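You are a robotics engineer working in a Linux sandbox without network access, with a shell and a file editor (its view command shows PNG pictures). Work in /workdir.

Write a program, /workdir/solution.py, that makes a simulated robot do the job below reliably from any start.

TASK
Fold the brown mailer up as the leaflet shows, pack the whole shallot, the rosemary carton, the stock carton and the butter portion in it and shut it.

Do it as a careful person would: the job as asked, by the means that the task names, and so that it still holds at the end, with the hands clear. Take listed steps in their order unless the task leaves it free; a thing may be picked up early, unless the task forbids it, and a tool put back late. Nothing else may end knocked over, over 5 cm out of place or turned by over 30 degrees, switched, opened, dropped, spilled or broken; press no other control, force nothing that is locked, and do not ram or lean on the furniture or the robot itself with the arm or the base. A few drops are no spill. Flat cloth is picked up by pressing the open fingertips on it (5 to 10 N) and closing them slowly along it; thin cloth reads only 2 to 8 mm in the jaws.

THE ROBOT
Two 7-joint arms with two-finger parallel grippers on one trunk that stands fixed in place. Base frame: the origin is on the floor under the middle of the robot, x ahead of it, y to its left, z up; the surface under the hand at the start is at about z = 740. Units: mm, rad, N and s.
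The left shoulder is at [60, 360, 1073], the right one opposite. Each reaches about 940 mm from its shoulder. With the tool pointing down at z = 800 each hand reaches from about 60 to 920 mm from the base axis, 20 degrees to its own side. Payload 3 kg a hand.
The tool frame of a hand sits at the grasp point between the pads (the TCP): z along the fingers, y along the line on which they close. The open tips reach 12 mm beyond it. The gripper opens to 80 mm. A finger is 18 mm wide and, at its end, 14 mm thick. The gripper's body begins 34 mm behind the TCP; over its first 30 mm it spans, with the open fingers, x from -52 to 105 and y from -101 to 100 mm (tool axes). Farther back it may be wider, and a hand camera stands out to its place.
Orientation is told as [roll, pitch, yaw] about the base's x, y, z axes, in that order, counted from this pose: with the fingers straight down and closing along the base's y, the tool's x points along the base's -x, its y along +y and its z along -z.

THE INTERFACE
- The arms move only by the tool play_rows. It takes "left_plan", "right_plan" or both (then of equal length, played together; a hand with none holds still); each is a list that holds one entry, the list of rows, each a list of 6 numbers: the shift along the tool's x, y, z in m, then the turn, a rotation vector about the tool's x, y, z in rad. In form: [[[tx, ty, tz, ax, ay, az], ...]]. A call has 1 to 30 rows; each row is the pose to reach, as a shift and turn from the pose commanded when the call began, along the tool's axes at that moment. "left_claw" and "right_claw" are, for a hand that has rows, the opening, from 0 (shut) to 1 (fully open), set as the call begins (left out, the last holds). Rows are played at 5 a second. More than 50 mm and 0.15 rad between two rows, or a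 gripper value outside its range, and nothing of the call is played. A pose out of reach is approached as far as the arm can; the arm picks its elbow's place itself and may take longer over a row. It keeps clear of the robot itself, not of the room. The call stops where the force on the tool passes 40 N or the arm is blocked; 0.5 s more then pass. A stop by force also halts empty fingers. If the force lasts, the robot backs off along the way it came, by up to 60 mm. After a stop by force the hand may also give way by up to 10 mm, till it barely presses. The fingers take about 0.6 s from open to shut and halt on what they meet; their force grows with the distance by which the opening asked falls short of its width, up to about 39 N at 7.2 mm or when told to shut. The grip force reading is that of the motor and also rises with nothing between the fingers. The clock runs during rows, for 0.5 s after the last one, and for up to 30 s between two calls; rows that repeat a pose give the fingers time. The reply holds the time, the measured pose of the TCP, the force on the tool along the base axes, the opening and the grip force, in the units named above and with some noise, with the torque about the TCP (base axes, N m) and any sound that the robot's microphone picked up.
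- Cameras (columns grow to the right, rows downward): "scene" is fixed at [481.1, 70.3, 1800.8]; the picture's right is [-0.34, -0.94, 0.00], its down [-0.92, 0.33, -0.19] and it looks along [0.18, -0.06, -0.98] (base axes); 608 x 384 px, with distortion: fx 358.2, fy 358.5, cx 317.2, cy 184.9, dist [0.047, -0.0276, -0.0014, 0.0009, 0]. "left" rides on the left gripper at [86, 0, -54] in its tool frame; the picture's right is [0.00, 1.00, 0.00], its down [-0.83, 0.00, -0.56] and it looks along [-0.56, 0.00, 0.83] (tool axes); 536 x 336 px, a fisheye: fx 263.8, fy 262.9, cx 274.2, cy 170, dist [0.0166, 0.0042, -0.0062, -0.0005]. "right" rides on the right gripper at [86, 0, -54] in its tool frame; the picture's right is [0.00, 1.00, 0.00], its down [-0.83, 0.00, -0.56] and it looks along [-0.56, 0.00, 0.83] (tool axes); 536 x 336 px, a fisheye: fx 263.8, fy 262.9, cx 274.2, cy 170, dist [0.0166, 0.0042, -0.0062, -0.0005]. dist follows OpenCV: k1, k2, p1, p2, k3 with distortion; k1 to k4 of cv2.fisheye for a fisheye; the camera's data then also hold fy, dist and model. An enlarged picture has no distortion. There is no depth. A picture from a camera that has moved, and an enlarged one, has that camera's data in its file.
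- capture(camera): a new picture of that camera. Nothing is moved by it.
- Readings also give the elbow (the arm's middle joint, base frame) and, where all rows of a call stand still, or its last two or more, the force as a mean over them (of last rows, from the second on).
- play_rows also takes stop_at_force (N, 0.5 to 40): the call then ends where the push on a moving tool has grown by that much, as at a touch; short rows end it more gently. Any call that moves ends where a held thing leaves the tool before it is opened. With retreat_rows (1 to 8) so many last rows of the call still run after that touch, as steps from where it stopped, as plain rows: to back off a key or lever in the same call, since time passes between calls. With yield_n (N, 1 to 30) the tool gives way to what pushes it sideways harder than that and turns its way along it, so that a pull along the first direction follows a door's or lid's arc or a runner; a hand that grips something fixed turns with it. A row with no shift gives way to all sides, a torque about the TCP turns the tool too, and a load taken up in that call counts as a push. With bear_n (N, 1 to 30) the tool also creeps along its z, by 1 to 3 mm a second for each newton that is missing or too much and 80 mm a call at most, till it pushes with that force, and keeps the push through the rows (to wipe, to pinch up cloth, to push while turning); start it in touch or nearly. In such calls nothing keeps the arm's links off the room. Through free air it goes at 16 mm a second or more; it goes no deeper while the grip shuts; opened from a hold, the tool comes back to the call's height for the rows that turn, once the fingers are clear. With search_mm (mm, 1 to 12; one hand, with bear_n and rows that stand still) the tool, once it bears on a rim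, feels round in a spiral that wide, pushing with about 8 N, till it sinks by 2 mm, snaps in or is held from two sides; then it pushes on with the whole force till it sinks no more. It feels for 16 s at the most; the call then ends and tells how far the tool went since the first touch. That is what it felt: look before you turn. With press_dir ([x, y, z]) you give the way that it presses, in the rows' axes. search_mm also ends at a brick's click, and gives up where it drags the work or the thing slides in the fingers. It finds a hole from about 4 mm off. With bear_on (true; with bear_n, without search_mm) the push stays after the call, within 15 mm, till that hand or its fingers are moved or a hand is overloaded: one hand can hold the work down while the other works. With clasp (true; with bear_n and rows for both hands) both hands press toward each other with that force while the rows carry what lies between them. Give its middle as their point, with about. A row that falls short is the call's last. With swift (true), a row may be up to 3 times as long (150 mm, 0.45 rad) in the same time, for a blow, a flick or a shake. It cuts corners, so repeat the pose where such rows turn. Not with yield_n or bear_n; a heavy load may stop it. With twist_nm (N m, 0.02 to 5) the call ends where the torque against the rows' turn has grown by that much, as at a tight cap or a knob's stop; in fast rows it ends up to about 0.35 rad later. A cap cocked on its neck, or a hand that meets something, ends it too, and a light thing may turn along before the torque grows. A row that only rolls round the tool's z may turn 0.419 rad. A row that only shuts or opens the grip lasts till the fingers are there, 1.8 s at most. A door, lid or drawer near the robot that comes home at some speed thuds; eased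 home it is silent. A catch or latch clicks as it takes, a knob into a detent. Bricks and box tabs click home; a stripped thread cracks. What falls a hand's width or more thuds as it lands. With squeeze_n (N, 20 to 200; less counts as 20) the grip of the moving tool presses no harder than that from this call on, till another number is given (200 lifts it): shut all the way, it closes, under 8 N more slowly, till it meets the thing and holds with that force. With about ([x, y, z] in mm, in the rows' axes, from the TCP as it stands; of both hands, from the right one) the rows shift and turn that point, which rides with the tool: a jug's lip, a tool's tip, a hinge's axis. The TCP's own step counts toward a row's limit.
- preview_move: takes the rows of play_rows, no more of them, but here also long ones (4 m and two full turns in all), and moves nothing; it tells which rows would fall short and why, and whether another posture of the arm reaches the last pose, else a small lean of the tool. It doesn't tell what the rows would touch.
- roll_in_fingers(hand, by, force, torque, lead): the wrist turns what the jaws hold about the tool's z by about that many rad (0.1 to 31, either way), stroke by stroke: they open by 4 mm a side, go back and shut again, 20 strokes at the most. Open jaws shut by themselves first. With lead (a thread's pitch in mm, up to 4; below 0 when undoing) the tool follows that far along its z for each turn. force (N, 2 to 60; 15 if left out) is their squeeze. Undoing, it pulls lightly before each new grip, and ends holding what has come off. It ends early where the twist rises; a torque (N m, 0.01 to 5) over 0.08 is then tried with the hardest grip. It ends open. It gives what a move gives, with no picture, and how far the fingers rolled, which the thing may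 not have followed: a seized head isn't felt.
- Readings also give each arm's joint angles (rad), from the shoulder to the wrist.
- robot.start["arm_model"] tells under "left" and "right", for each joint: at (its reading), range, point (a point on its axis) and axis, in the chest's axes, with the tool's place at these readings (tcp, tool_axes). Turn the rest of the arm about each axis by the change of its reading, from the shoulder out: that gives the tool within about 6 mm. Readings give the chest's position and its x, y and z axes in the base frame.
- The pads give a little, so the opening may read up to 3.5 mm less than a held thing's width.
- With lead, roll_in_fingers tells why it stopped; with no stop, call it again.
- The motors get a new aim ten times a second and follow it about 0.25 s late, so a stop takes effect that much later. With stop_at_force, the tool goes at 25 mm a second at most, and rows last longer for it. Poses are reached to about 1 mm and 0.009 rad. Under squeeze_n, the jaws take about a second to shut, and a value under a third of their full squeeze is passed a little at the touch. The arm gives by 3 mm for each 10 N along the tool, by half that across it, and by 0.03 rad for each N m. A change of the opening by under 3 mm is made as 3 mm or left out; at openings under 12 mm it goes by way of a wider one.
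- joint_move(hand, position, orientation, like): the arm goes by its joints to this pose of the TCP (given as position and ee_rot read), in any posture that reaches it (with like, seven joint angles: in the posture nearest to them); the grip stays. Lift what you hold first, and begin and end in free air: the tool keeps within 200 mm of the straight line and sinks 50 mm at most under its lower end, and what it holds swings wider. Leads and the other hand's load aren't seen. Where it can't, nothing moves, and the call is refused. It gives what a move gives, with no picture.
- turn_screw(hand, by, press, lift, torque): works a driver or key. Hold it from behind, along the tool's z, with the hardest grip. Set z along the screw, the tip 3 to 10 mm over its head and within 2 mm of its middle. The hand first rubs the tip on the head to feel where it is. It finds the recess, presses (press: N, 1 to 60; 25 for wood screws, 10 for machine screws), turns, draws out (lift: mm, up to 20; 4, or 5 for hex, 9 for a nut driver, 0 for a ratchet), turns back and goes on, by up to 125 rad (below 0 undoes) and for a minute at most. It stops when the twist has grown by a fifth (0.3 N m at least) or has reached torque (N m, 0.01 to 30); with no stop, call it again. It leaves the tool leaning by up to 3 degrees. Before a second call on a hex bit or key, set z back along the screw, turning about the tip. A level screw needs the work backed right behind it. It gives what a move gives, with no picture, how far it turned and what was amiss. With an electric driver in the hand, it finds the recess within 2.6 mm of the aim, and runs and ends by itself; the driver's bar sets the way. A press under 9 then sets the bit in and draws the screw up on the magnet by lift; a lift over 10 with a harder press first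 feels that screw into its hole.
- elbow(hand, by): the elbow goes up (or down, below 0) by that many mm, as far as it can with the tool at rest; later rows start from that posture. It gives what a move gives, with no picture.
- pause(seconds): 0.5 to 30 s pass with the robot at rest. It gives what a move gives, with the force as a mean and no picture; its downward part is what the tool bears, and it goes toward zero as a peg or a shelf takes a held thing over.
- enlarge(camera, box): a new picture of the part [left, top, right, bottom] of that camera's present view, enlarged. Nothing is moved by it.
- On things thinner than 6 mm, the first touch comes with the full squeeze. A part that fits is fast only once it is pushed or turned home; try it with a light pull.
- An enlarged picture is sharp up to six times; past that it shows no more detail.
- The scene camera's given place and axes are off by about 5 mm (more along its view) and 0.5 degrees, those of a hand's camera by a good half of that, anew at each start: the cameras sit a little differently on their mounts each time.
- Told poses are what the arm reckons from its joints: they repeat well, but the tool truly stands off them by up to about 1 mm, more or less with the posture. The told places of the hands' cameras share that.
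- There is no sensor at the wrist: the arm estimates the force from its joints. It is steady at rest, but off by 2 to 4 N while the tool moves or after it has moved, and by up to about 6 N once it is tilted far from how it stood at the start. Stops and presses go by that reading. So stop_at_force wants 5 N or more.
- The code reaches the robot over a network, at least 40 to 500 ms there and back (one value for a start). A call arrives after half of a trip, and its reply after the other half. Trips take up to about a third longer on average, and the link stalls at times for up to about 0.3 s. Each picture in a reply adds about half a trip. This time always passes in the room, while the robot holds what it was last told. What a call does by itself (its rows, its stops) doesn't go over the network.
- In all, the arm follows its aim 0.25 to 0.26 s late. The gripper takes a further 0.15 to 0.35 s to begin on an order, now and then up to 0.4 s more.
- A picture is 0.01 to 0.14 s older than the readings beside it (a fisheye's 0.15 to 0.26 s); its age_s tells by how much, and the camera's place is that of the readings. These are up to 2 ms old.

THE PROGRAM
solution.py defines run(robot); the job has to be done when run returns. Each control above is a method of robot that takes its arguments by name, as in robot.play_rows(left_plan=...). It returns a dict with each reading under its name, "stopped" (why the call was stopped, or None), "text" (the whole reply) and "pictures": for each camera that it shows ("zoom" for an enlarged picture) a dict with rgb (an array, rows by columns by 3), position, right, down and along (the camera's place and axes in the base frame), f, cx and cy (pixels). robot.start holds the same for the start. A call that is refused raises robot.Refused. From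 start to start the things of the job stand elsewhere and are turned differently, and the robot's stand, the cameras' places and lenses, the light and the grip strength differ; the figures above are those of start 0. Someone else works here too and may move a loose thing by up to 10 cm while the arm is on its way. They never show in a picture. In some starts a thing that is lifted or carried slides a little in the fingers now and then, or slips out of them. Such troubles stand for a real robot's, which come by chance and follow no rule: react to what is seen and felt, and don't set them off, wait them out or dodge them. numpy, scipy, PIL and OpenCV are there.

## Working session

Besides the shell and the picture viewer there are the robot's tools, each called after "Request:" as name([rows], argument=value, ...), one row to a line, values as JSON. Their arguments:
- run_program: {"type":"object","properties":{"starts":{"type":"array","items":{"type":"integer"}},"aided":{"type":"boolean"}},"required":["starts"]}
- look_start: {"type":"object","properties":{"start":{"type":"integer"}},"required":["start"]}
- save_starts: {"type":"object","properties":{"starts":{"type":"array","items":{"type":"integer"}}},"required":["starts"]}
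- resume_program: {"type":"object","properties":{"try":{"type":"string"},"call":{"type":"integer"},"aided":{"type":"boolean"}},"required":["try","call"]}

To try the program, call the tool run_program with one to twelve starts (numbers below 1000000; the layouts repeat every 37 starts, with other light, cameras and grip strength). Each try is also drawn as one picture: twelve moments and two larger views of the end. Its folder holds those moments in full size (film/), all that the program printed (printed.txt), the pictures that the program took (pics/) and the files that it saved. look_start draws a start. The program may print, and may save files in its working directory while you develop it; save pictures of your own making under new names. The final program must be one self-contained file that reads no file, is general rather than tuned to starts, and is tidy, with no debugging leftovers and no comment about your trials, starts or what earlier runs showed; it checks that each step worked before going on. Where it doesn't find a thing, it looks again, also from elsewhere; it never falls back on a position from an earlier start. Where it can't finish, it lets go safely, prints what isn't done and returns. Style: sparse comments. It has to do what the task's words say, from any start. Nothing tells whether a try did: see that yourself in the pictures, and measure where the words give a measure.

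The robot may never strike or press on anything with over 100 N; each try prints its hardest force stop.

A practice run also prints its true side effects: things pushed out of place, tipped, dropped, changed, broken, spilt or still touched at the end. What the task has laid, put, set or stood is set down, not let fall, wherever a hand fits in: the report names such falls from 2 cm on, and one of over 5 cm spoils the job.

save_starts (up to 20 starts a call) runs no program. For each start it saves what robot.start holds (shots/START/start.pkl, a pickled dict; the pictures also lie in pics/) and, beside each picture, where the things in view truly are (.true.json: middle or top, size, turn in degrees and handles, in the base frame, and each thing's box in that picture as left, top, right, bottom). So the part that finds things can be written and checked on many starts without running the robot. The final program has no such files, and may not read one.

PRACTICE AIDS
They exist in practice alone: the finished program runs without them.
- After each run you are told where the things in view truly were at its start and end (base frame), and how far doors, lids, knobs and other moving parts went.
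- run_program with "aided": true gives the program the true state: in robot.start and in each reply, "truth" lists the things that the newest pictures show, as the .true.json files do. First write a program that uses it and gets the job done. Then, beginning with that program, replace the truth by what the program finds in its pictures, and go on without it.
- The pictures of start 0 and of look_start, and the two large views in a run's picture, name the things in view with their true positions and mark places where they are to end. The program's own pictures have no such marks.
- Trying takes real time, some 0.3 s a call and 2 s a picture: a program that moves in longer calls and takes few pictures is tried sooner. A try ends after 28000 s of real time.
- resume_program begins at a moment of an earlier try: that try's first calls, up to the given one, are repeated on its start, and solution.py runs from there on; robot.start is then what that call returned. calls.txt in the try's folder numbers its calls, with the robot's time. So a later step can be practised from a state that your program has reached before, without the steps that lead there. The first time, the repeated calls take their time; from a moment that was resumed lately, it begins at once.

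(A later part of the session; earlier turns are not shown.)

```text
truly, at the start (base frame, mm): brown mailer middle [420.0, -164.0, 741.0], turned -108.0 degrees; whole shallot middle [311.0, 133.0, 755.0], turned 95.0 degrees; brown mailer inside top [424.0, -165.0, 743.0], turned -108.0 degrees; rosemary carton middle [469.0, 188.0, 751.0], turned 104.0 degrees; stock carton middle [452.0, -484.0, 751.0], turned -112.0 degrees; butter portion middle [350.0, -475.0, 751.0], turned 18.0 degrees; brown mailer left wall top middle [473.0, 2.0, 741.0], turned to 0.0 degrees (shut 90.0, open 0.0); brown mailer left outer wall middle [463.0, -31.0, 741.0], turned to 0.0 degrees (shut 90.0, open 0.0); brown mailer left inner wall middle [484.0, 35.0, 741.0], turned to 0.0 degrees (shut 90.0, open 0.0); brown mailer left back ear middle [556.0, -65.0, 741.0], turned to 0.0 degrees (shut 90.0, open 0.0); brown mailer right back ear middle [473.0, -324.0, 741.0], turned to 0.0 degrees (shut 90.0, open 0.0); brown mailer right inner wall middle [356.0, -363.0, 741.0], turned to 0.0 degrees (shut 90.0, open 0.0); brown mailer left front ear middle [367.0, -4.0, 741.0], turned to -0.0 degrees (shut 90.0, open 0.0); brown mailer right wall top middle [367.0, -331.0, 741.0], turned to 0.0 degrees (shut 90.0, open 0.0); brown mailer right outer wall middle [377.0, -297.0, 741.0], turned to 0.0 degrees (shut 90.0, open 0.0); brown mailer right lid wing middle [575.0, -340.0, 741.0], turned to 0.0 degrees (shut 90.0, open 0.0)
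truly, at the end (base frame, mm): brown mailer middle [497.0, -35.0, 741.0], turned -92.0 degrees; whole shallot middle [464.0, -38.0, 758.0], turned -150.0 degrees; brown mailer inside top [501.0, -35.0, 743.0], turned -92.0 degrees; rosemary carton middle [505.0, 12.0, 754.0], turned 178.0 degrees; stock carton middle [488.0, -88.0, 754.0], turned 179.0 degrees; butter portion middle [526.0, -47.0, 754.0], turned -1.0 degrees; decaf pod middle [432.0, 420.0, 762.0], turned 60.0 degrees; brown mailer right wall top middle [494.0, -140.0, 805.0], turned to 80.6 degrees (shut 90.0, open 0.0); dark roast pod middle [350.0, 420.0, 762.0], turned -40.0 degrees; brown mailer right outer wall middle [494.0, -143.0, 773.0], turned to 89.6 degrees (shut 90.0, open 0.0); brown mailer right lid wing middle [493.0, -132.0, 780.0], turned to 89.8 degrees (shut 90.0, open 0.0); brown mailer right inner wall middle [494.0, -136.0, 775.0], turned to 98.6 degrees (shut 90.0, open 0.0); brown mailer right back ear middle [532.0, -141.0, 771.0], turned to 89.6 degrees (shut 90.0, open 0.0); dark roast pod middle [432.0, 500.0, 762.0], turned 10.0 degrees; brown mailer left wall top middle [500.0, 70.0, 805.0], turned to 80.6 degrees (shut 90.0, open 0.0); decaf pod middle [350.0, 500.0, 762.0], turned -90.0 degrees
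truly, parts that move: brown mailer left wall top turns from 90 (shut) to 0 (open) degrees: 0 at the start, -0.1 to 98.4 on the way, 80.6 at the end; brown mailer left outer wall turns from 90 (shut) to 0 (open) degrees: 0 at the start, 0 to 90.4 on the way, 89.6 at the end; brown mailer left inner wall turns from 90 (shut) to 0 (open) degrees: 0 at the start, -0.1 to 115.4 on the way, 98.7 at the end; brown mailer left back ear turns from 90 (shut) to 0 (open) degrees: 0 at the start, 0 to 143.5 on the way, 89.6 at the end; brown mailer right back ear turns from 90 (shut) to 0 (open) degrees: 0 at the start, 0 to 138.1 on the way, 89.6 at the end; brown mailer right inner wall turns from 90 (shut) to 0 (open) degrees: 0 at the start, 0 to 117.7 on the way, 98.6 at the end; brown mailer left front ear turns from 90 (shut) to 0 (open) degrees: -0 at the start, -0 to 139.8 on the way, 89.6 at the end; brown mailer right wall top turns from 90 (shut) to 0 (open) degrees: 0 at the start, 0 to 98.2 on the way, 80.6 at the end
Trouble: stopped in row 14 (left hand): the held thing left the tool; the commanded pose is now the measured one
The mailer is folded, packed and shut.

start 120: the program ran to its end; ended at 956 s after 481 calls; force stops 0; side effects: none; picture: runs/098_start120/film.png
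truly, at the start (base frame, mm): brown mailer middle [442.0, 61.0, 742.0], turned -82.0 degrees; whole shallot middle [377.0, 478.0, 755.0], turned 176.0 degrees; brown mailer inside top [446.0, 61.0, 743.0], turned -82.0 degrees; rosemary carton middle [500.0, 442.0, 751.0], turned -42.0 degrees; stock carton middle [456.0, -269.0, 751.0], turned -2.0 degrees; butter portion middle [503.0, -428.0, 751.0], turned 120.0 degrees; brown mailer left inner wall middle [414.0, 268.0, 742.0], turned to -0.0 degrees (shut 90.0, open 0.0); brown mailer left wall top middle [418.0, 234.0, 742.0], turned to -0.0 degrees (shut 90.0, open 0.0); brown mailer left back ear middle [522.0, 209.0, 742.0], turned to -0.0 degrees (shut 90.0, open 0.0); brown mailer left outer wall middle [423.0, 199.0, 742.0], turned to 0.0 degrees (shut 90.0, open 0.0); brown mailer left front ear middle [325.0, 182.0, 742.0], turned to -0.0 degrees (shut 90.0, open 0.0); brown mailer left lid wing middle [625.0, 207.0, 742.0], turned to 0.0 degrees (shut 90.0, open 0.0); brown mailer right back ear middle [558.0, -61.0, 742.0], turned to -0.0 degrees (shut 90.0, open 0.0); brown mailer right lid wing middle [657.0, -32.0, 742.0], turned to 0.0 degrees (shut 90.0, open 0.0); brown mailer right inner wall middle [470.0, -147.0, 742.0], turned to -0.0 degrees (shut 90.0, open 0.0); brown mailer right wall top middle [465.0, -113.0, 742.0], turned to -0.0 degrees (shut 90.0, open 0.0)
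truly, at the end (base frame, mm): brown mailer middle [492.0, -8.0, 741.0], turned -93.0 degrees; brown mailer inside top [496.0, -8.0, 743.0], turned -93.0 degrees; stock carton middle [479.0, -60.0, 754.0], turned -4.0 degrees; butter portion middle [520.0, -21.0, 754.0], turned 176.0 degrees; brown mailer right wall top middle [486.0, -113.0, 805.0], turned to 81.0 degrees (shut 90.0, open 0.0); rosemary seedling middle [455.0, -520.0, 791.0], turned -90.0 degrees; brown mailer left wall top middle [497.0, 97.0, 805.0], turned to 88.3 degrees (shut 90.0, open 0.0); purple basil seedling middle [550.0, -520.0, 791.0], turned -90.0 degrees; brown mailer right outer wall middle [486.0, -116.0, 773.0], turned to 89.6 degrees (shut 90.0, open 0.0); brown mailer right lid wing middle [485.0, -103.0, 780.0], turned to 92.7 degrees (shut 90.0, open 0.0); brown mailer right inner wall middle [486.0, -109.0, 775.0], turned to 98.2 degrees (shut 90.0, open 0.0); golden thyme seedling middle [360.0, -520.0, 791.0], turned -90.0 degrees; brown mailer right back ear middle [523.0, -115.0, 771.0], turned to 89.6 degrees (shut 90.0, open 0.0); brown mailer left outer wall middle [497.0, 101.0, 773.0], turned to 89.6 degrees (shut 90.0, open 0.0); brown mailer left front ear middle [459.0, 99.0, 772.0], turned to 89.6 degrees (shut 90.0, open 0.0); brown mailer left lid wing middle [496.0, 88.0, 780.0], turned to 93.9 degrees (shut 90.0, open 0.0)
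truly, parts that move: brown mailer left inner wall turns from 90 (shut) to 0 (open) degrees: -0 at the start, -0 to 109.8 on the way, 91.1 at the end; brown mailer left wall top turns from 90 (shut) to 0 (open) degrees: -0 at the start, -0 to 98.3 on the way, 88.3 at the end; brown mailer left back ear turns from 90 (shut) to 0 (open) degrees: -0 at the start, -0 to 141.5 on the way, 89.6 at the end; brown mailer left outer wall turns from 90 (shut) to 0 (open) degrees: 0 at the start, -2.4 to 94 on the way, 89.6 at the end; brown mailer left front ear turns from 90 (shut) to 0 (open) degrees: -0 at the start, -0 to 139.8 on the way, 89.6 at the end; brown mailer left lid wing turns from 90 (shut) to 0 (open) degrees: 0 at the start, -0.3 to 159 on the way, 93.9 at the end; brown mailer right back ear turns from 90 (shut) to 0 (open) degrees: -0 at the start, -0 to 138.9 on the way, 89.6 at the end; brown mailer right lid wing turns from 90 (shut) to 0 (open) degrees: 0 at the start, 0 to 157.5 on the way, 92.7 at the end
The mailer is folded, packed and shut.
```

View /workdir/runs/098_start113/film.png

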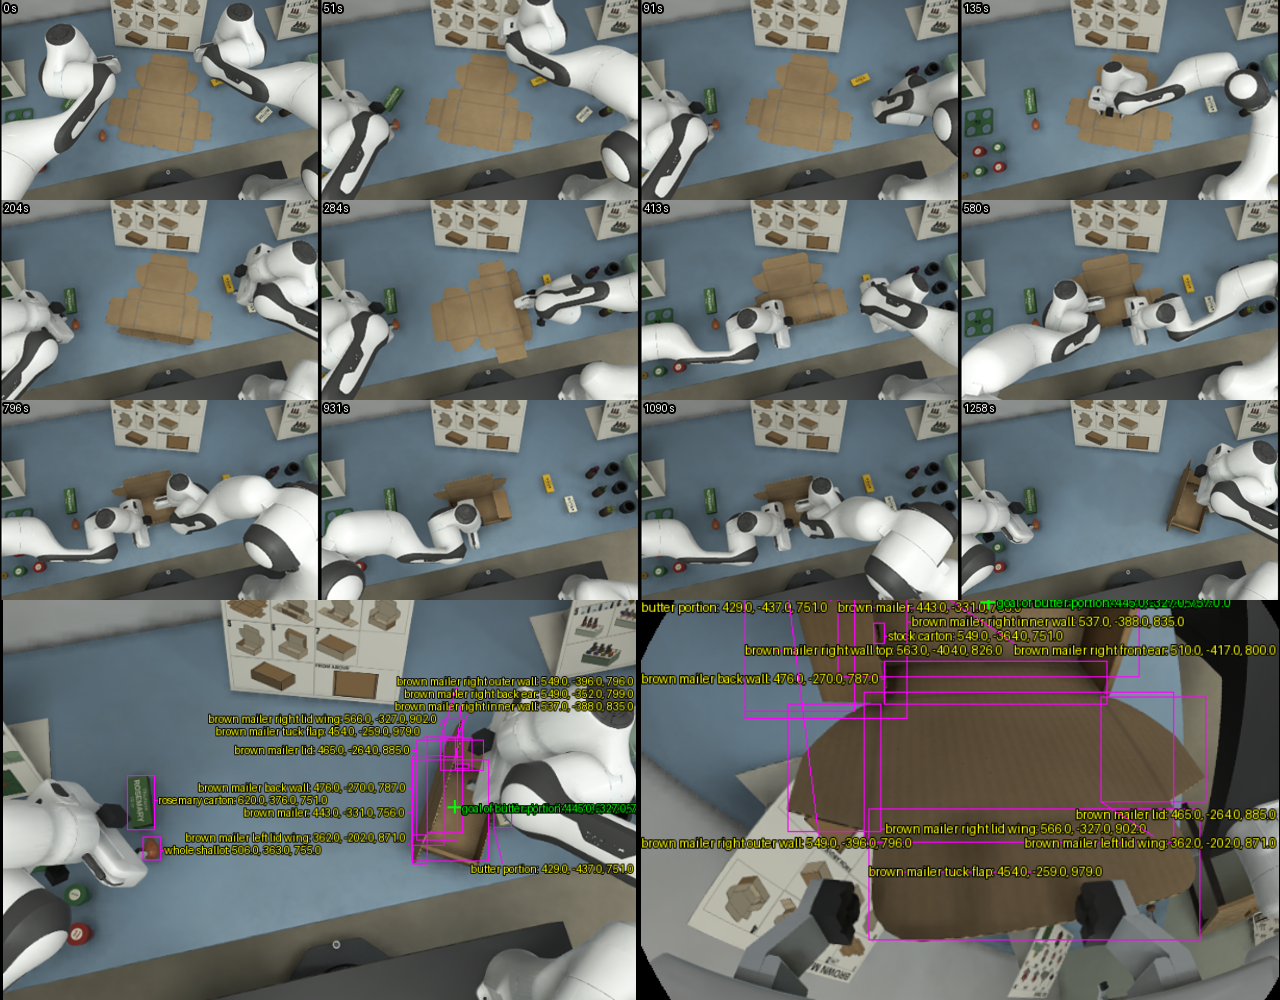

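```bash
cd /workdir; ls runs/098_start113 runs/098_start113/film; ls runs/098_start113/pics | tail -80 | tr '\n' ' '; wc -l runs/098_start113/calls.txt; sed -n 1,5p runs/098_start113/calls.txt | cut -c1-300
```

```text
runs/098_start113:
calls.txt
film
film.png
pics
printed.txt
solution.py

runs/098_start113/film:
00_0s.png
01_51s.png
02_91s.png
03_135s.png
04_204s.png
05_284s.png
06_413s.png
07_580s.png
08_796s.png
09_931s.png
10_1090s.png
11_1258s.png
484_left.json 484_left.png 485_right.json 485_right.png 491_left.json 491_left.png 492_right.json 492_right.png 581_left.json 581_left.png 582_right.json 582_right.png 583_zoom.json 583_zoom.png 587_left.json 587_left.png 588_right.json 588_right.png 589_zoom.json 589_zoom.png 599_left.json 599_left.png 600_right.json 600_right.png 601_zoom.json 601_zoom.png 605_left.json 605_left.png 606_right.json 606_right.png 607_zoom.json 607_zoom.png 616_left.json 616_left.png 617_right.json 617_right.png 618_zoom.json 618_zoom.png 622_left.json 622_left.png 623_right.json 623_right.png 624_zoom.json 624_zoom.png 633_left.json 633_left.png 634_right.json 634_right.png 635_zoom.json 635_zoom.png 639_left.json 639_left.png 640_right.json 640_right.png 641_zoom.json 641_zoom.png 651_left.json 651_left.png 652_right.json 652_right.png 653_zoom.json 653_zoom.png 657_left.json 657_left.png 658_right.json 658_right.png 659_zoom.json 659_zoom.png 668_left.json 668_left.png 669_right.json 669_right.png 670_zoom.json 670_zoom.png 674_left.json 674_left.png 675_right.json 675_right.png 676_zoom.json 676_zoom.png 629 runs/098_start113/calls.txt
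1 2.1 s play_rows
2 2.4 s capture
3 2.8 s capture
4 3.2 s capture
5 4.2 s enlarge
```

```bash
cd /workdir; sed -n 290,590p runs/098_start113/calls.txt | awk '{printf "%s %s %s | ", $1,$2,substr($4,1,4)} NR%8==0{print ""}'; ls runs/098_start113/pics | grep png | tr '\n' ' '; cat dev/build.py
```

```text
290 659.8 play | 291 661.3 play | 292 670.0 paus | 293 671.4 play | 294 673.3 play | 295 674.6 play | 296 676.8 play | 297 678.9 join | 
298 681.1 join | 299 682.7 play | 300 686.0 play | 301 686.3 capt | 302 686.8 capt | 303 688.1 play | 304 691.1 join | 305 693.0 join | 
306 695.1 join | 307 696.8 play | 308 698.0 play | 309 698.3 capt | 310 698.6 capt | 311 700.1 play | 312 701.9 play | 313 704.2 play | 
314 705.2 play | 315 706.9 play | 316 707.2 capt | 317 707.5 capt | 318 710.6 play | 319 712.6 play | 320 713.9 play | 321 715.9 play | 
322 718.4 play | 323 720.2 play | 324 726.9 play | 325 730.3 play | 326 731.4 play | 327 734.5 play | 328 734.7 capt | 329 735.1 capt | 
330 739.6 play | 331 746.4 play | 332 751.3 play | 333 753.5 play | 334 755.0 play | 335 756.7 play | 336 758.8 play | 337 760.4 play | 
338 762.5 play | 339 764.8 play | 340 766.3 play | 341 767.3 play | 342 769.5 play | 343 771.3 play | 344 772.8 play | 345 774.4 play | 
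346 775.9 play | 347 777.5 play | 348 779.0 play | 349 787.8 paus | 350 789.1 play | 351 791.1 play | 352 792.8 play | 353 794.6 play | 
354 796.4 play | 355 797.8 play | 356 798.7 play | 357 800.9 play | 358 802.7 play | 359 804.2 play | 360 805.8 play | 361 807.4 play | 
362 808.9 play | 363 817.7 paus | 364 818.8 play | 365 820.7 play | 366 822.3 play | 367 823.4 play | 368 824.9 play | 369 826.7 play | 
370 828.2 play | 371 829.2 play | 372 831.3 play | 373 833.1 play | 374 834.7 play | 375 836.3 play | 376 837.9 play | 377 839.4 play | 
378 841.0 play | 379 849.8 paus | 380 851.2 play | 381 853.2 play | 382 854.8 play | 383 856.4 play | 384 858.2 play | 385 859.7 play | 
386 860.7 play | 387 862.6 play | 388 864.4 play | 389 865.9 play | 390 867.6 play | 391 869.1 play | 392 870.7 play | 393 872.3 play | 
394 873.8 play | 395 882.7 paus | 396 884.0 play | 397 885.3 paus | 398 886.5 play | 399 889.3 play | 400 891.0 play | 401 893.6 play | 
402 894.7 play | 403 896.8 play | 404 898.5 play | 405 900.3 play | 406 902.6 play | 407 906.0 join | 408 908.2 play | 409 908.5 capt | 
410 908.8 capt | 411 909.5 enla | 412 912.7 play | 413 913.6 play | 414 917.4 play | 415 919.9 play | 416 920.2 capt | 417 920.6 capt | 
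418 921.9 play | 419 923.7 play | 420 925.9 play | 421 927.5 play | 422 931.3 play | 423 932.2 play | 424 934.0 play | 425 935.4 play | 
426 937.8 play | 427 938.1 capt | 428 938.5 capt | 429 940.2 play | 430 942.0 join | 431 943.5 join | 432 944.9 play | 433 946.1 play | 
434 946.4 capt | 435 946.9 capt | 436 948.2 play | 437 950.0 play | 438 952.2 play | 439 953.2 play | 440 954.9 play | 441 955.2 capt | 
442 955.6 capt | 443 958.6 play | 444 960.0 play | 445 966.8 play | 446 971.1 play | 447 973.9 play | 448 975.7 play | 449 978.0 play | 
450 979.4 play | 451 982.6 play | 452 983.5 play | 453 985.5 play | 454 987.6 play | 455 989.1 play | 456 990.7 play | 457 992.4 play | 
458 994.0 play | 459 994.9 play | 460 997.1 play | 461 998.8 play | 462 1000.4 play | 463 1002.0 play | 464 1003.6 play | 465 1005.1 play | 
466 1006.6 play | 467 1008.2 play | 468 1016.9 paus | 469 1018.3 play | 470 1020.3 play | 471 1021.8 play | 472 1023.9 play | 473 1025.7 play | 
474 1027.2 play | 475 1028.2 play | 476 1030.2 play | 477 1032.0 play | 478 1033.7 play | 479 1035.2 play | 480 1036.7 play | 481 1038.2 play | 
482 1047.0 paus | 483 1048.2 play | 484 1050.2 play | 485 1051.8 play | 486 1052.7 play | 487 1054.3 play | 488 1056.0 play | 489 1057.6 play | 
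490 1058.5 play | 491 1060.5 play | 492 1062.2 play | 493 1063.8 play | 494 1065.5 play | 495 1067.0 play | 496 1068.6 play | 497 1070.2 play | 
498 1078.9 paus | 499 1080.2 play | 500 1082.2 play | 501 1083.8 play | 502 1085.4 play | 503 1087.1 play | 504 1088.7 play | 505 1089.8 play | 
506 1091.9 play | 507 1093.7 play | 508 1095.2 play | 509 1096.8 play | 510 1098.4 play | 511 1100.0 play | 512 1101.5 play | 513 1110.4 paus | 
514 1111.8 play | 515 1113.0 paus | 516 1114.1 play | 517 1116.9 play | 518 1118.7 play | 519 1120.7 play | 520 1122.0 play | 521 1124.0 play | 
522 1125.8 play | 523 1127.5 play | 524 1129.5 join | 525 1131.3 play | 526 1134.4 join | 527 1136.1 play | 528 1136.6 capt | 529 1137.0 capt | 
530 1137.5 enla | 531 1139.5 play | 532 1142.0 play | 533 1143.2 play | 534 1143.5 capt | 535 1143.9 capt | 536 1144.4 enla | 537 1145.9 paus | 
538 1147.1 play | 539 1149.0 play | 540 1150.8 play | 541 1152.2 play | 542 1153.1 play | 543 1155.3 play | 544 1156.5 play | 545 1156.8 capt | 
546 1157.2 capt | 547 1157.9 enla | 548 1159.7 play | 549 1162.1 play | 550 1163.3 play | 551 1163.5 capt | 552 1163.9 capt | 553 1164.4 enla | 
554 1165.9 paus | 555 1167.1 play | 556 1168.9 play | 557 1170.6 play | 558 1172.1 play | 559 1173.1 play | 560 1175.8 play | 561 1177.1 play | 
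562 1177.3 capt | 563 1177.7 capt | 564 1178.2 enla | 565 1180.1 play | 566 1183.3 play | 567 1184.5 play | 568 1184.7 capt | 569 1185.1 capt | 
570 1185.5 enla | 571 1187.1 paus | 572 1188.3 play | 573 1190.1 play | 574 1191.8 play | 575 1193.2 play | 576 1194.2 play | 577 1196.4 play | 
578 1197.5 play | 579 1197.8 capt | 580 1198.2 capt | 581 1198.7 enla | 582 1201.1 play | 583 1203.6 play | 584 1204.7 play | 585 1204.9 capt | 
586 1205.3 capt | 587 1205.7 enla | 588 1207.5 paus | 589 1208.7 play | 590 1210.4 play | 000_left.png 000_right.png 000_scene.png 002_left.png 003_right.png 004_scene.png 005_zoom.png 008_left.png 009_right.png 011_left.png 012_right.png 015_left.png 029_left.png 042_right.png 055_right.png 084_left.png 085_right.png 102_left.png 103_right.png 126_left.png 127_right.png 141_left.png 142_right.png 153_left.png 154_right.png 161_left.png 162_right.png 181_left.png 182_right.png 190_left.png 191_right.png 202_left.png 203_right.png 207_left.png 208_right.png 214_left.png 215_right.png 225_left.png 226_right.png 235_left.png 236_right.png 249_left.png 250_right.png 256_left.png 257_right.png 267_left.png 268_right.png 279_left.png 280_right.png 293_left.png 294_right.png 304_left.png 305_right.png 345_left.png 346_right.png 353_left.png 354_right.png 360_left.png 361_right.png 373_left.png 374_right.png 458_left.png 459_right.png 460_zoom.png 465_left.png 466_right.png 477_left.png 478_right.png 484_left.png 485_right.png 491_left.png 492_right.png 581_left.png 582_right.png 583_zoom.png 587_left.png 588_right.png 589_zoom.png 599_left.png 600_right.png 601_zoom.png 605_left.png 606_right.png 607_zoom.png 616_left.png 617_right.png 618_zoom.png 622_left.png 623_right.png 624_zoom.png 633_left.png 634_right.png 635_zoom.png 639_left.png 640_right.png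 641_zoom.png 651_left.png 652_right.png 653_zoom.png 657_left.png 658_right.png 659_zoom.png 668_left.png 669_right.png 670_zoom.png 674_left.png 675_right.png 676_zoom.png """build.py final | build.py UPTO [rundir step] [hookfile]"""
import sys,glob,pickle,zlib,base64,re,py_compile
s=''.join(open(f).read() for f in sorted(glob.glob('/workdir/src/[a-f]_*.py')))
a=sys.argv[1:]
if a[0]!='final':
    hook=a.pop() if a[-1].endswith('.py') else None
    ck=''
    if len(a)>1:
        d=glob.glob('/workdir/runs/'+a[1]+'*')[0]; ck=open(f'{d}/ck{a[2]}.txt').read(); c=pickle.loads(zlib.decompress(base64.b64decode(ck))); print(d,'n',c['n'],'time',c['time'])
        for l in open(d+'/calls.txt'):
            if re.match(r'\s*(%d|%d|%d)\b'%(c['n']-1,c['n'],c['n']+1),l): print(l.strip()[:100])
    s+=open('/workdir/dev/wrap.py').read()+f'UPTO={a[0]}\nCK={ck!r}\n'+(open(hook).read() if hook else '')
open('/workdir/solution.py','w').write(s); py_compile.compile('/workdir/solution.py',doraise=True)
```

```bash
cd /workdir; cat src/c_arms.py
```

```text
# The arms. A hand's attitude is split into a lean and a yaw, so that wide turns avoid the wrist's stop.

def split(T, side):
    Q = T[:3, :3] @ DOWN
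    axis = np.array([-Q[1, 2], Q[0, 2], 0.0])
    lean = axis * np.degrees(np.arctan2(norm(axis), Q[2, 2])) / max(norm(axis), 1e-9)
    return np.r_[T[:3, 3], lean[:2], wrap(yaw_of(turn(*-lean) @ Q) + 90 * side) - 90 * side]


def join(x):
    return pose(x[:3], turn(x[3], x[4]) @ turn(z=x[5]) @ DOWN)


def wide_turn(A, B):
    return apart(A, B)[1] >= 45 and max(A[2, 2], B[2, 2]) < -0.5


def rows_needed(A, B, side, speed, spin):
    distance, angle = apart(A, B)
    if wide_turn(A, B):
        change = split(B, side) - split(A, side)
        angle = norm(change[3:5]) + abs(change[5])
    return max(1, int(np.ceil(max(distance / speed, angle / spin) - 1e-6)))


def between(A, B, side, n):
    if wide_turn(A, B):
        return [join(x) for x in steps([split(A, side), split(B, side)], n)]
    return direct(A, B, n)[1:]


def block(x0, x1, y0, y1, z0, z1, step):
    return grid(*[np.linspace(a, b, max(2, round((b - a) / step) + 1)) for a, b in ((x0, x1), (y0, y1), (z0, z1))])


def fingers(opening):
    x, share, z = grid(np.linspace(-9, 9, 5), (0, 0.5, 1), np.linspace(-25, 12, 10)).T
    y = opening / 2 + share * (13.5 + 0.66 * np.maximum(-6 - z, 0))
    return np.r_[np.c_[x, y, z], np.c_[x, -y, z]]


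BODY = np.r_[block(-24, 24, -103, 103, -112, -34, 16), block(-52, -28, -16, 16, -85, -44, 16),
             block(73, 115, -21, 21, -87, -45, 14), block(-45, 45, -45, 45, -260, -112, 30)]


SWIVELS = 0, 20, 40, 60


class Arm:
    """The kinematics of one arm. Its swivel is how far the elbow leans outward."""

    def __init__(self, start, name):
        model = start['arm_model'][name]
        self.side = SIDE[name]
        self.zero, self.range = np.degrees(model['at']), np.degrees(model['range'])
        self.range[3, 0] += 15
        self.points = np.array(model['point'], float)
        self.axes = model['axis'] / norm(model['axis'], axis=1, keepdims=True)
        self.chest = pose(start['chest position'], np.transpose(start['chest axes']))
        self.tool = pose(model['tcp'], axes(model['tool_axes'][0], model['tool_axes'][2]))

    def forward(self, q):
        """The tool's pose, and each joint's point and axis."""
        X, points, directions = self.chest, [], []
        for p, axis, angle in zip(self.points, self.axes, q - self.zero):
            points.append(moved(X, p))
            directions.append(X[:3, :3] @ axis)
            R = turn(*axis * angle)
            X = X @ pose(p - R @ p, R)
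        return X @ self.tool, np.array(points), np.array(directions)

    def solve(self, T, q, swivel=None):
        """The joint angles nearest to q that reach T, regardless of their limits; NaN if there are none."""
        for _ in range(25 if np.isfinite(q).all() else 0):
            X, points, directions = self.forward(q)
            miss = np.r_[(T[:3, 3] - X[:3, 3]) / 300, cv2.Rodrigues(T[:3, :3] @ X[:3, :3].T)[0][:, 0]]
            J = np.r_[np.cross(directions, X[:3, 3] - points).T / 300, directions.T]
            if swivel is not None:
                miss = np.r_[miss, -self.side * sin(swivel) - directions[3, 2]]
                J = np.r_[J, [np.r_[np.cross(directions[:3], directions[3])[:, 2], np.zeros(4)]]]
            if np.abs(miss).max() < 3e-3:
                return q
            change = np.degrees(J.T @ np.linalg.solve(J @ J.T + 1e-4 * np.eye(len(miss)), miss))
            q = q + change / max(1, np.abs(change).max() / 17)
        return np.full(7, np.nan)

    def postures(self, T, swivel):
        """The joint angles that reach T at that swivel, with the shoulder turned either way."""
        q = np.array([0, 15, 0, 110, 0, 55, -45.0])
        home = self.forward(q)[0]
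        for share in (0.3, 0.6, 1):
            q = self.solve(home, q, swivel * share)
        start, goal = split(home, self.side), split(T, self.side)
        for x in steps([start, np.r_[goal[:5], start[5]]], 5):
            q = self.solve(join(x), q, swivel)
        middle = self.range[6].mean()
        q[6] = middle + wrap(q[6] + (goal[5] - start[5]) * self.side - middle)
        q = self.solve(T, q, swivel)
        return [q for q in (q, np.r_[wrap(q[0] + 180), -q[1], wrap(q[2] + 180), q[3:]]) if self.slack(q) > 0]

    def routes(self, poses, swivels):
        """The ways to pass the poses within the joints' limits, each with the swivel that it begins at."""
        found = [(swivel, self.route(poses, q)) for swivel in swivels for q in self.postures(poses[0], swivel)]
        return [(swivel, route) for swivel, route in found if self.slack(route) > 0]

    def route(self, poses, q):
        """The joint angles at each of the poses, passing from one to the next in rows."""
        found, last = [], poses[0]
        for T in poses:
            for X in between(last, T, self.side, rows_needed(last, T, self.side, 90, 20)):
                q = self.solve(X, q)
            found.append(q)
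            last = T
        return np.array(found)

    def slack(self, route):
        """The least angle left to any joint's limit, to a locked wrist, or till the wrist meets the shoulder."""
        q = np.reshape(route, (-1, 7))
        wrist = np.hypot(q[:, 5], np.abs(q[:, 4]) - 90) - 10
        elbow = np.minimum(self.range[3, 1], 180 + 19 * sin(q[:, 2]) ** 2 * sin(q[:, 4])) - q[:, 3]
        others = np.delete(self.range[:, 1] - q, 3, 1)
        return np.nan_to_num(np.c_[q - self.range[:, 0], others, wrist, 2 * elbow].min(), nan=-99)

    def legs(self, a, b, splits=2):
        """Postures from a to b, between which the tool stays near the straight line."""
        line = (self.forward(a)[0] + self.forward(b)[0])[:3, 3] / 2
        middle = self.forward((a + b) / 2)[0]
        if not splits or norm(middle[:3, 3] - line) < 70 and middle[2, 3] > line[2] - 25:
            return [b]
        via = self.solve(pose(line + [0, 0, 15], middle[:3, :3]), (a + b) / 2)
        via = via if np.isfinite(via).all() else (a + b) / 2
        return self.legs(a, via, splits - 1) + self.legs(via, b, splits - 1)

    def aloft(self, T, height):
        """T raised to that height at least. Near the shoulder it leans outward, which spares the elbow."""
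        outward = (T[:3, 3] - moved(self.chest, self.points[1]))[:2]
        radius = norm(outward)
        lean = max(20 * ramp(radius, 370, 270) * ramp(height, 24, 100),
                   0.27 * (299 - radius) + 6 * ramp(height, 24, 60))
        x, y = lean * outward / radius
        return pose([*T[:2, 3], max(T[2, 3], TABLE + height)], turn(-y, x) @ T[:3, :3])

    def errand(self, T, onward):
        """The way down to a grasp, and from there through the onward poses."""
        poses = [self.aloft(T, height) for height in (135, 60, 0)]
        return poses + direct(self.aloft(T, 85), onward[0]) + list(onward[1:]) if len(onward) else poses

    def bones(self, q):
        """Points along the forearm, and along the hand's axis."""
        X, points, _ = self.forward(q)
        return np.r_[np.linspace(points[3], points[4], 10), moved(X, np.linspace([0, 0, -207], [0, 0, -70], 5))]


def arm_gap(first, second):
    """The room to spare between each forearm and the other arm."""
    distances = norm(first[:, None] - second, axis=2)
    return min(distances[:10].min(), distances[:, :10].min()) - 200


class Rig:
    """The robot with its latest readings. Its patience is how many jolts it will ride out in slow moves."""

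    def __init__(self, robot):
        self.robot = robot
        self.readings = dict(robot.start)
        self.clicks = 0
        self.patience = 0
        self.left, self.right = Hand(self, 'left'), Hand(self, 'right')
        self.left.other, self.right.other = self.right, self.left

    def call(self, control, **arguments):
        try:
            reply = getattr(self.robot, control)(**arguments)
        except self.robot.Refused as refusal:
            raise Failed(f'{control} was refused: {refusal}') from refusal
        self.readings.update(reply)
        self.clicks += ' '.join(re.findall('heard:.*', reply['text'])).count('click')
        return reply

    def pause(self, seconds):
        self.call('pause', seconds=seconds)

    def move(self, paths, speed=45, spin=8, opening=None, hold=0, **options):
        """Takes hands through their poses together, by speed (mm) and spin (degrees) a row. Tells of a touch."""
        paths = {hand: np.reshape(path, (-1, 4, 4)) for hand, path in paths.items()}
        rows = {hand: [hand.aim] for hand in paths}
        for k in range(max(map(len, paths.values()))):
            goals = {hand: path[min(k, len(path) - 1)] for hand, path in paths.items()}
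            n = max(rows_needed(rows[hand][-1], goal, hand.side, speed, spin) for hand, goal in goals.items())
            for hand, goal in goals.items():
                rows[hand] += between(rows[hand][-1], goal, hand.side, n)
        rows = {hand: poses[1:] + poses[-1:] * hold for hand, poses in rows.items()}
        claws = {} if opening is None else {f'{hand.name}_claw': min(opening / 80, 1.0) for hand in paths}
        while any(rows.values()):
            played = self.play({hand: poses[:30] for hand, poses in rows.items()}, {**options, **claws})
            if played is None:
                return True
            rows, claws = {hand: poses[played:] for hand, poses in rows.items()}, {}
        return False

    def play(self, plans, options):
        """Plays one call and tells how many rows are done; None after a touch that was asked for."""
        for hand, poses in plans.items():
            offsets = inv(hand.aim) @ np.array(poses)
            rows = np.c_[offsets[:, :3, 3] / 1000, np.radians(turn_of(offsets[:, :3, :3]))]
            options[f'{hand.name}_plan'] = [rows.tolist()]
        reply = self.call('play_rows', **options)
        short = 'out of reach' in reply['text']
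        if not reply['stopped'] and not short:
            for hand, poses in plans.items():
                hand.aim = poses[-1]
            return len(poses)
        overloaded = 'passed its limit' in reply['text']
        row = int((re.findall(r'stopped in row (\d+)', reply['text']) or [1])[0])
        aims = {hand: plans[hand][row - 1] if hand in plans else hand.aim for hand in (self.left, self.right)}
        for hand in aims if overloaded else plans:
            hand.aim, hand.adrift = hand.at(), True
        slow = all(apart(poses[row - 1], poses[max(row - 2, 0)])[0] < 19 for poses in plans.values())
        if overloaded and slow and self.patience and 'stop_at_force' not in options:
            self.patience -= 1
            self.move(aims, speed=2, spin=2, hold=1, **{key: options[key] for key in options if 'claw' in key})
            return row
        if 'held thing left' in reply['text']:
            if not any(hand.holds for hand in plans):
                return row
        elif not reply['stopped']:
            if all(apart(hand.aim, poses[-1])[0] < 8 for hand, poses in plans.items()):
                return len(poses)
        elif 'stop_at_force' in options:
            return None
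        raise Failed(reply['stopped'] or 'a pose is out of reach')


class Hand:
    def __init__(self, rig, name):
        self.rig, self.name, self.side = rig, name, SIDE[name]
        self.arm = Arm(rig.robot.start, name)
        self.aim, self.adrift = self.at(), False
        self.holds = self.grasp = None

    def read(self, what):
        return np.array(self.rig.readings[f'{self.name}_{what}'])

    def at(self):
        return pose(self.read('position'), Rotation.from_euler('xyz', self.read('ee_rot')).as_matrix() @ DOWN)

    def width(self):
        return float(self.read('grip_width'))

    def joints(self):
        return np.degrees(self.read('joint angles'))

    def move(self, path, **options):
        return self.rig.move({self: path}, **options)

    def grip(self, opening, rows=4, **options):
        self.move(self.aim, opening=opening, hold=rows - 1, **options)

    def travel(self, poses, opening=None, swivels=SWIVELS):
        """Goes through free air to the first of the poses, and arrives in a posture that suits them all."""
        poses = np.reshape(poses, (-1, 4, 4))
        others = self.other.arm.bones(self.other.joints())
        way = self.arm.route([self.aim] + between(self.aim, poses[0], self.side, 4), self.joints())

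        def merit(route):
            slack = self.arm.slack(route)
            return min(slack, 20, *[10 + arm_gap(others, self.arm.bones(q)) / 4 for q in route if slack > 0])

        def change(route):
            return np.nan_to_num(np.abs(route[0] - way[-1]).max())
        best = max([route for _, route in self.arm.routes(poses, swivels)], default=None,
                   key=lambda route: merit(route) - change(route) / 20)
        if best is None:
            raise Failed('a pose is out of reach')
        if (self.adrift or self.arm.slack(way) < 3 or change(best) > 20
                or merit(self.arm.route(poses, way[-1])) < min(merit(best) - 1, 10)):
            self.swing(best[0], others)
        self.move(poses[0], opening=opening, hold=1)

    def rise(self, height):
        if self.aim[2, 3] < TABLE + height:
            self.move(self.arm.aloft(self.aim, height))

    def swing(self, goal, others):
        """Moves by the joints. Close to the other arm, the last part of the way may have to come from outside."""
        def clearance(way):
            return min(45, *[arm_gap(others, self.arm.bones(q)) for q in steps([self.joints(), *way], 4)])
        way = self.arm.legs(self.joints(), goal)
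        outside = goal - 30 * np.eye(7)[0]
        outside = self.arm.solve(up(self.arm.forward(outside)[0], 50), outside)
        if self.arm.slack(outside) > 0:
            detour = self.arm.legs(self.joints(), outside) + self.arm.legs(outside, goal)
            way = detour if clearance(detour) > clearance(way) + 10 else way
        for q in way:
            T = self.arm.forward(q)[0]
            try:
                reply = self.rig.call(
                    'joint_move', hand=self.name, position=T[:3, 3].tolist(), like=np.radians(q).tolist(),
                    orientation=Rotation.from_matrix(T[:3, :3] @ DOWN).as_euler('xyz').tolist())
            except Failed as refusal:
                print(f'Trouble: {refusal}')
                continue
            self.aim, self.adrift = (self.at(), True) if reply['stopped'] else (T, False)
            if reply['stopped']:
                raise Failed(reply['stopped'])

    def press(self, T, force):
        """Goes on to T, and shifts from there until the tool bears that force."""
        unloaded = self.read('wrist_force')
        self.move(T, speed=3, hold=2)
        for _ in range(2):
            excess = self.read('wrist_force') - unloaded - force
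            self.move(pose(np.clip(excess / 5.5, -2, 2)) @ self.aim, hold=2)

    def feel(self, T, direction, depth):
        """Pushes on from T until something holds the tool back. Tells how far past T that is."""
        lag = (self.aim[:3, 3] - self.at()[:3, 3]) @ direction
        for reach in depth + np.arange(4) * 1.5:
            self.move(pose(reach * direction) @ T, speed=2, hold=2)
            gone = (self.at()[:3, 3] - T[:3, 3]) @ direction
            if reach - gone - lag > 0.9:
                return gone
        raise Failed('nothing was felt where it was seen')
```

```bash
cd /workdir; cat src/d_poses.py; sed -n 95,209p src/a_geom.py
```

```text
# Hand poses in the mailer's frame.

def tip(u, v, z, facing, lean_u=0, lean_v=0, at=(0, 0, 12)):
    """A hand from above with its point `at` on (u, v, z), its camera toward `facing`, leaning toward u and v."""
    R = turn(-lean_v, lean_u) @ turn(z=180 + facing) @ DOWN
    return pose([u, v, z] - R @ at, R)


def grips(item, offset):
    """The two ways round to take a grocery from above, in the base frame."""
    height = 22.5 if item['name'] == 'shallot' else 24
    return [above(item['x'], item['y'], height, item['yaw'] + half) @ pose([offset, 0, 0]) for half in (0, 180)]


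def beside_box(side):
    return tip(-260 * side, -65, 105, 270)


def over_place(name, z, offset, slid=False):
    """The hand that holds a grocery over its place in the box."""
    u, v, twist, _, slide = PACKING[name]
    return tip(u, v if slid else v - slide, z, 270 + twist) @ pose([offset, 0, 0])


def near_part(covered):
    """The middle of a grocery's end that is nearest to the front."""
    return covered[covered[:, 1] < covered[:, 1].min() + 44].mean(0)


def presser(u, v, z):
    return tip(u, v, z, 90, 0, 26, (9, 0, 12))


def pusher(u, facing, v, z, lean=0):
    """Shut fingers that push toward the lid."""
    return tip(u, v, z, facing, 0, -lean, (9 * sin(facing), -13.5 * cos(facing), 12))


def plough(u, facing, angle):
    """The pusher behind the front wall when that stands at the angle."""
    lean = np.clip((angle - 15) * 0.75, 0, 30)
    along = np.array([-cos(angle), sin(angle)])
    corner = moved(fold('front', angle), [0, -132, 0])[1:]
    v, z = corner - 12 * (np.array([-sin(lean), cos(lean)]) if angle + lean < 90 else along)
    return pusher(u, facing, v + 2, z, lean)


def ploughing(u, facing):
    return [pusher(u, facing, -145, 110), pusher(u, facing, -139, 0), plough(u, facing, 55), plough(u, facing, 95)]


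def hover(T, height):
    T = back(T, 80)
    return up(T, height - T[2, 3])


def front_grip(s, angle):
    return fold('front', angle) @ pose([s * 26, -122, CARD / 2], axes([s, 0, 0], [0, 1, 0]))


def dragging(s, places, angle):
    """The hand's poses while it slides the mailer through the places and lets the front wall go at the angle."""
    last = front_grip(s, angle)
    return [M @ front_grip(s, 88) for M in places[::3]] + [places[-1] @ last, places[-1] @ hover(last, 140)]


def front_hold(s, angle):
    """A grip on the front wall that leans out of the other hand's way."""
    return fold('front', angle) @ pose([s * 45, -123, CARD / 2], axes([s, 0, 0], [-s * sin(25), cos(25), 0]))


def hinged(s, back_angle, front_angle, slack):
    """The grip on the front wall while the floor swings up about the back crease."""
    return crease(0, 69, 0, -1, back_angle) @ pose([0, slack, 0]) @ front_grip(s, front_angle)


def behind_ear(ear, wall_angle, angle, gap=0):
    """Shut fingers that just touch the outside of an ear."""
    wall, _, outline = PANELS[ear]
    s = ear[1]
    if wall == 'front':
        R = tip(0, 0, 0, 90 - 90 * s, s * 25)[:3, :3]
        point = s * np.interp(angle, [0, 40], [155, 150]), -96, 0
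    else:
        R = tip(0, 0, 0, 270 + s * np.interp(angle, [0, 50], [45, 28]), s * np.interp(angle, [30, 110], [40, 27]),
                np.interp(angle, [0, 50], [-10, -20]))[:3, :3]
        point = s * np.interp(angle, [0, 60], [162, 152]), np.interp(angle, [0, 60], [107, 103]), 0
    X = fold(wall, wall_angle) @ fold(ear, angle)
    T = pose(moved(X, point) - 12 * R[:, 2], R)
    inside = moved(inv(X) @ T, fingers(0))
    return pose(-X[:3, 2] * (inside[depth_in(outline, inside) > -0.6, 2].max(initial=0) + gap)) @ T


def straddle(s, u, z, lean=0, reach=13.5):
    """Half-open fingers across a side wall; the inner one's tip is at (u, z), `reach` from its pad."""
    return tip(s * u, -5, z, 270, s * lean, at=(0, s * (STRADDLE / 2 + reach), 12))


def side_arc(s, *angles):
    """The straddling fingers behind the side, by their angle about its crease."""
    radii = np.interp(angles, (25, 35, 50, 90, 116), (111, 104, 104, 108, 105))
    leans = np.interp(angles, (35, 50, 90), (24, 18, 0))
    return [straddle(s, 108 + r * cos(a), r * sin(a), lean) for a, r, lean in zip(angles, radii, leans)]


def roll(s, angle):
    """The straddling fingers on the inner wall, which is turned in by the angle from the upright outer wall."""
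    wall = fold(('outer', 1), 90) @ fold(('top', 1), 0.6 * angle) @ fold(('inner', 1), 0.4 * angle)
    u, _, z = moved(wall, [229 if angle <= 90 else 215.5, 0, 0])
    return straddle(s, u, z, reach=13.5 if angle <= 90 else 0)


def lid_frame(angle):
    return pose([0, 0.7, 0]) @ fold('back', 89.5) @ fold('lid', angle)


def from_side(s, u, v, z, slant=0):
    """A level hand beside the upright lid; it is given in the flat lid's place."""
    return pose([s * u, v, z], axes([0, cos(slant), sin(slant)], [-s, 0, 0]))


def flap_grip(s, angle, press=0):
    R = axes([0, 1, 0], [-s * cos(12), -sin(12), 0])
    return pose([0, -press, 0]) @ fold('flap', angle) @ pose([s * 78, 298.6, CARD / 2] - 12 * R[:, 2], R)


def wing_grip(s, angle):
    return fold(('wing', s), angle) @ from_side(s, 143, 217, CARD / 2)


def wing_palm(s, angle, gap):
    """The open hand with its palm on the wing's edge."""
    return from_side(s, 63 + 53.3 * cos(angle) + 1.6 * sin(angle) + gap, 227, 53.3 * sin(angle) - 20.4, 3)


def wing_cage(s, u, opening, gap):
    """One finger behind the lid and the other, with its tip at u, against the wing."""
    return from_side(s, u + 12, 217, opening / 2 - gap)


def lid_cage(s, flap_angle, press=2):
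    """One finger behind the lid and the other on the flap, in the flat lid's place."""
    R = axes([s, 0, 0], [0, -cos(40), sin(40)])
    point = moved(fold('flap', flap_angle), [0, 298.6 - press, 0])
    return pose(point - R @ [0, s * CAGE / 2, 12], R)


def on_lid(s, angle, lean):
    """The cage's rear finger on the lid."""
    R = axes([s, 0, 0], [0, sin(lean), -cos(lean)])
    return pose(moved(lid_frame(angle), [0, 229, 0]) - R @ [0, -s * CAGE / 2, 12], R)


def on_wall(s, u, z):
    """Nearly level, open fingers over the top of a side wall."""
    R = axes([0, 0, 1], [-s * cos(8), 0, -sin(8)])
    return pose([s * u, 0, 66.3 + z] - R @ [-9, 0, 12], R)


STRADDLE, CAGE = 48, 43.5
# The blank's outline with a margin, and the room that a hand needs before its front wall.
EXTENT = [(s * u, v, 0) for s in (-1, 1)
          for u, v in ((254, 80), (254, -80), (165, 255), (100, 338), (184, -145), (70, -225))]
# Where each grocery goes: u, v, its turn, how far off its middle it is held, and how far it is slid to the back wall.
PACKING = {'butter': (12, 31, 0, 19, 8), 'rosemary': (-47, 9, 0, 0, 9),
           'stock': (54, -8, 0, 13, 0), 'shallot': (6, -31, 33, 0, 0)}
    keys = np.asarray(keys, float)
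    return [a + (b - a) * t for a, b in zip(keys, keys[1:]) for t in np.arange(1, n + 1) / n]


def grid(*ranges):
    return np.stack(np.meshgrid(*ranges, indexing='ij'), -1).reshape(-1, len(ranges)).astype(float)


def rectangle(u0, u1, v0, v1):
    return [(u0, v0), (u1, v0), (u1, v1), (u0, v1)]


def depth_in(outline, points):
    """How far each point lies inside a convex outline (negative outside)."""
    a = np.asarray(outline, float)
    e = np.roll(a, -1, 0) - a
    d = np.asarray(points)[:, None, :2] - a
    cross = (e[:, 0] * d[..., 1] - e[:, 1] * d[..., 0]) / norm(e, axis=1)
    return np.maximum(cross.min(1), (-cross).min(1))


# The mailer's frame: origin under the middle of its floor, u to the right, v toward the lid.
# Side s is -1 (left) or 1 (right). A crease is given by a point on it and its outward normal.

def crease(u, v, nu, nv, angle):
    p = np.array([u, v, CARD / 2])
    R = turn(nv * angle, -nu * angle)
    return pose(p - R @ p, R)


def panel_table():
    ear = [(105, 72), (169, 72), (169, 114), (145, 127), (105, 130)]
    wing = [(97, 133.5), (107, 136), (124.5, 150), (140, 172.5), (150.3, 191), (150.3, 240.5), (97, 259.3)]
    flap = [(-92, 266.6), (92, 266.6), (92, 305), (86, 317), (72, 323), (-72, 323), (-86, 317), (-92, 305)]
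    table = {
        'floor': (None, (0, 0, 0, 0), rectangle(-108.2, 108.2, -69, 69)),
        'front': ('floor', (0, -69, 0, -1), rectangle(-105, 105, -132, -69)),
        'back': ('floor', (0, 69, 0, 1), rectangle(-105, 105, 69, 132.2)),
        'lid': ('back', (0, 132.2, 0, 1), rectangle(-97, 97, 132.2, 266.6)),
        'flap': ('lid', (0, 266.6, 0, 1), flap)}
    for s in (-1, 1):
        for name, parent, u, outline in (
                ('front ear', 'front', 105, [(u, -v) for u, v in ear]),
                ('back ear', 'back', 105, ear),
                ('wing', 'lid', 97, wing),
                ('outer', 'floor', 108.2, rectangle(108.2, 171.3, -70, 70)),
                ('top', ('outer', s), 171.3, rectangle(171.3, 178, -66.5, 66.5)),
                ('inner', ('top', s), 178, [(178, -66), (239, -63), (239, 63), (178, 66)])):
            table[name, s] = parent, (s * u, 0, s, 0), [(s * a, b) for a, b in outline]
    return table


PANELS = panel_table()


def fold(name, angle):
    return crease(*PANELS[name][1], angle)


class Shape:
    """Flat slabs, sampled along their rims and over their faces. The state holds x, y, yaw and angles."""

    def __init__(self, outlines, thickness, spacing):
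        self.thickness = thickness
        self.rims, self.faces = [], []
        for outline in outlines:
            a = np.asarray(outline, float)
            rim = [p + (q - p) * (k + 0.5) / n
                   for p, q in zip(a, np.roll(a, -1, 0))
                   for n in [max(1, round(norm(q - p) / spacing))] for k in range(n)]
            self.rims.append(np.c_[rim, np.zeros(len(rim))])
            cells = grid(*[np.arange(lo + spacing, hi, 2 * spacing) for lo, hi in zip(a.min(0), a.max(0))])
            cells = cells[depth_in(a, cells) > 0] if len(cells) else cells
            self.faces.append(np.c_[cells, np.full(len(cells), thickness / 2)])
        ends = np.cumsum([0] + [len(rim) for rim in self.rims])
        self.spans = [np.arange(a, b) for a, b in zip(ends, ends[1:])]
        self.next = np.concatenate([np.roll(span, -1) for span in self.spans])
        self.prior = np.concatenate([np.roll(span, 1) for span in self.spans])

    def frames(self, state):
        return [up(frame_of(state), state.get('rise', 0))]

    def rim(self, state):
        """The lower and the upper rim points, 2 x n x 3."""
        frames = self.frames(state)
        return np.array([np.concatenate([moved(T, rim + [0, 0, z]) for T, rim in zip(frames, self.rims)])
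                         for z in (0, self.thickness)])

    def face(self, state):
        return np.concatenate([moved(T, face) for T, face in zip(self.frames(state), self.faces)])


class Blank(Shape):
    def frames(self, state):
        placed = {None: frame_of(state)}
        for name, (parent, _, _) in PANELS.items():
            placed[name] = placed[parent] @ fold(name, state[name]) if state.get(name) else placed[parent]
        return [placed[name] for name in PANELS]


def frame_of(state):
    return on_table(state['x'], state['y'], state['yaw'])


def placed_at(state, M):
    return {**state, 'x': M[0, 3], 'y': M[1, 3], 'yaw': yaw_of(M)}


def locked_creases(s):
    return {'front': 90, 'back': 89, ('front ear', s): 90, ('back ear', s): 90,
            ('outer', s): 90, ('top', s): 81, ('inner', s): 99}


MAILER = Blank([outline for _, _, outline in PANELS.values()], CARD, 7)
GOODS = {'butter': (75, 38, 22), 'rosemary': (120, 45, 22), 'stock': (88, 34, 22), 'shallot': (54, 34, 31)}
```

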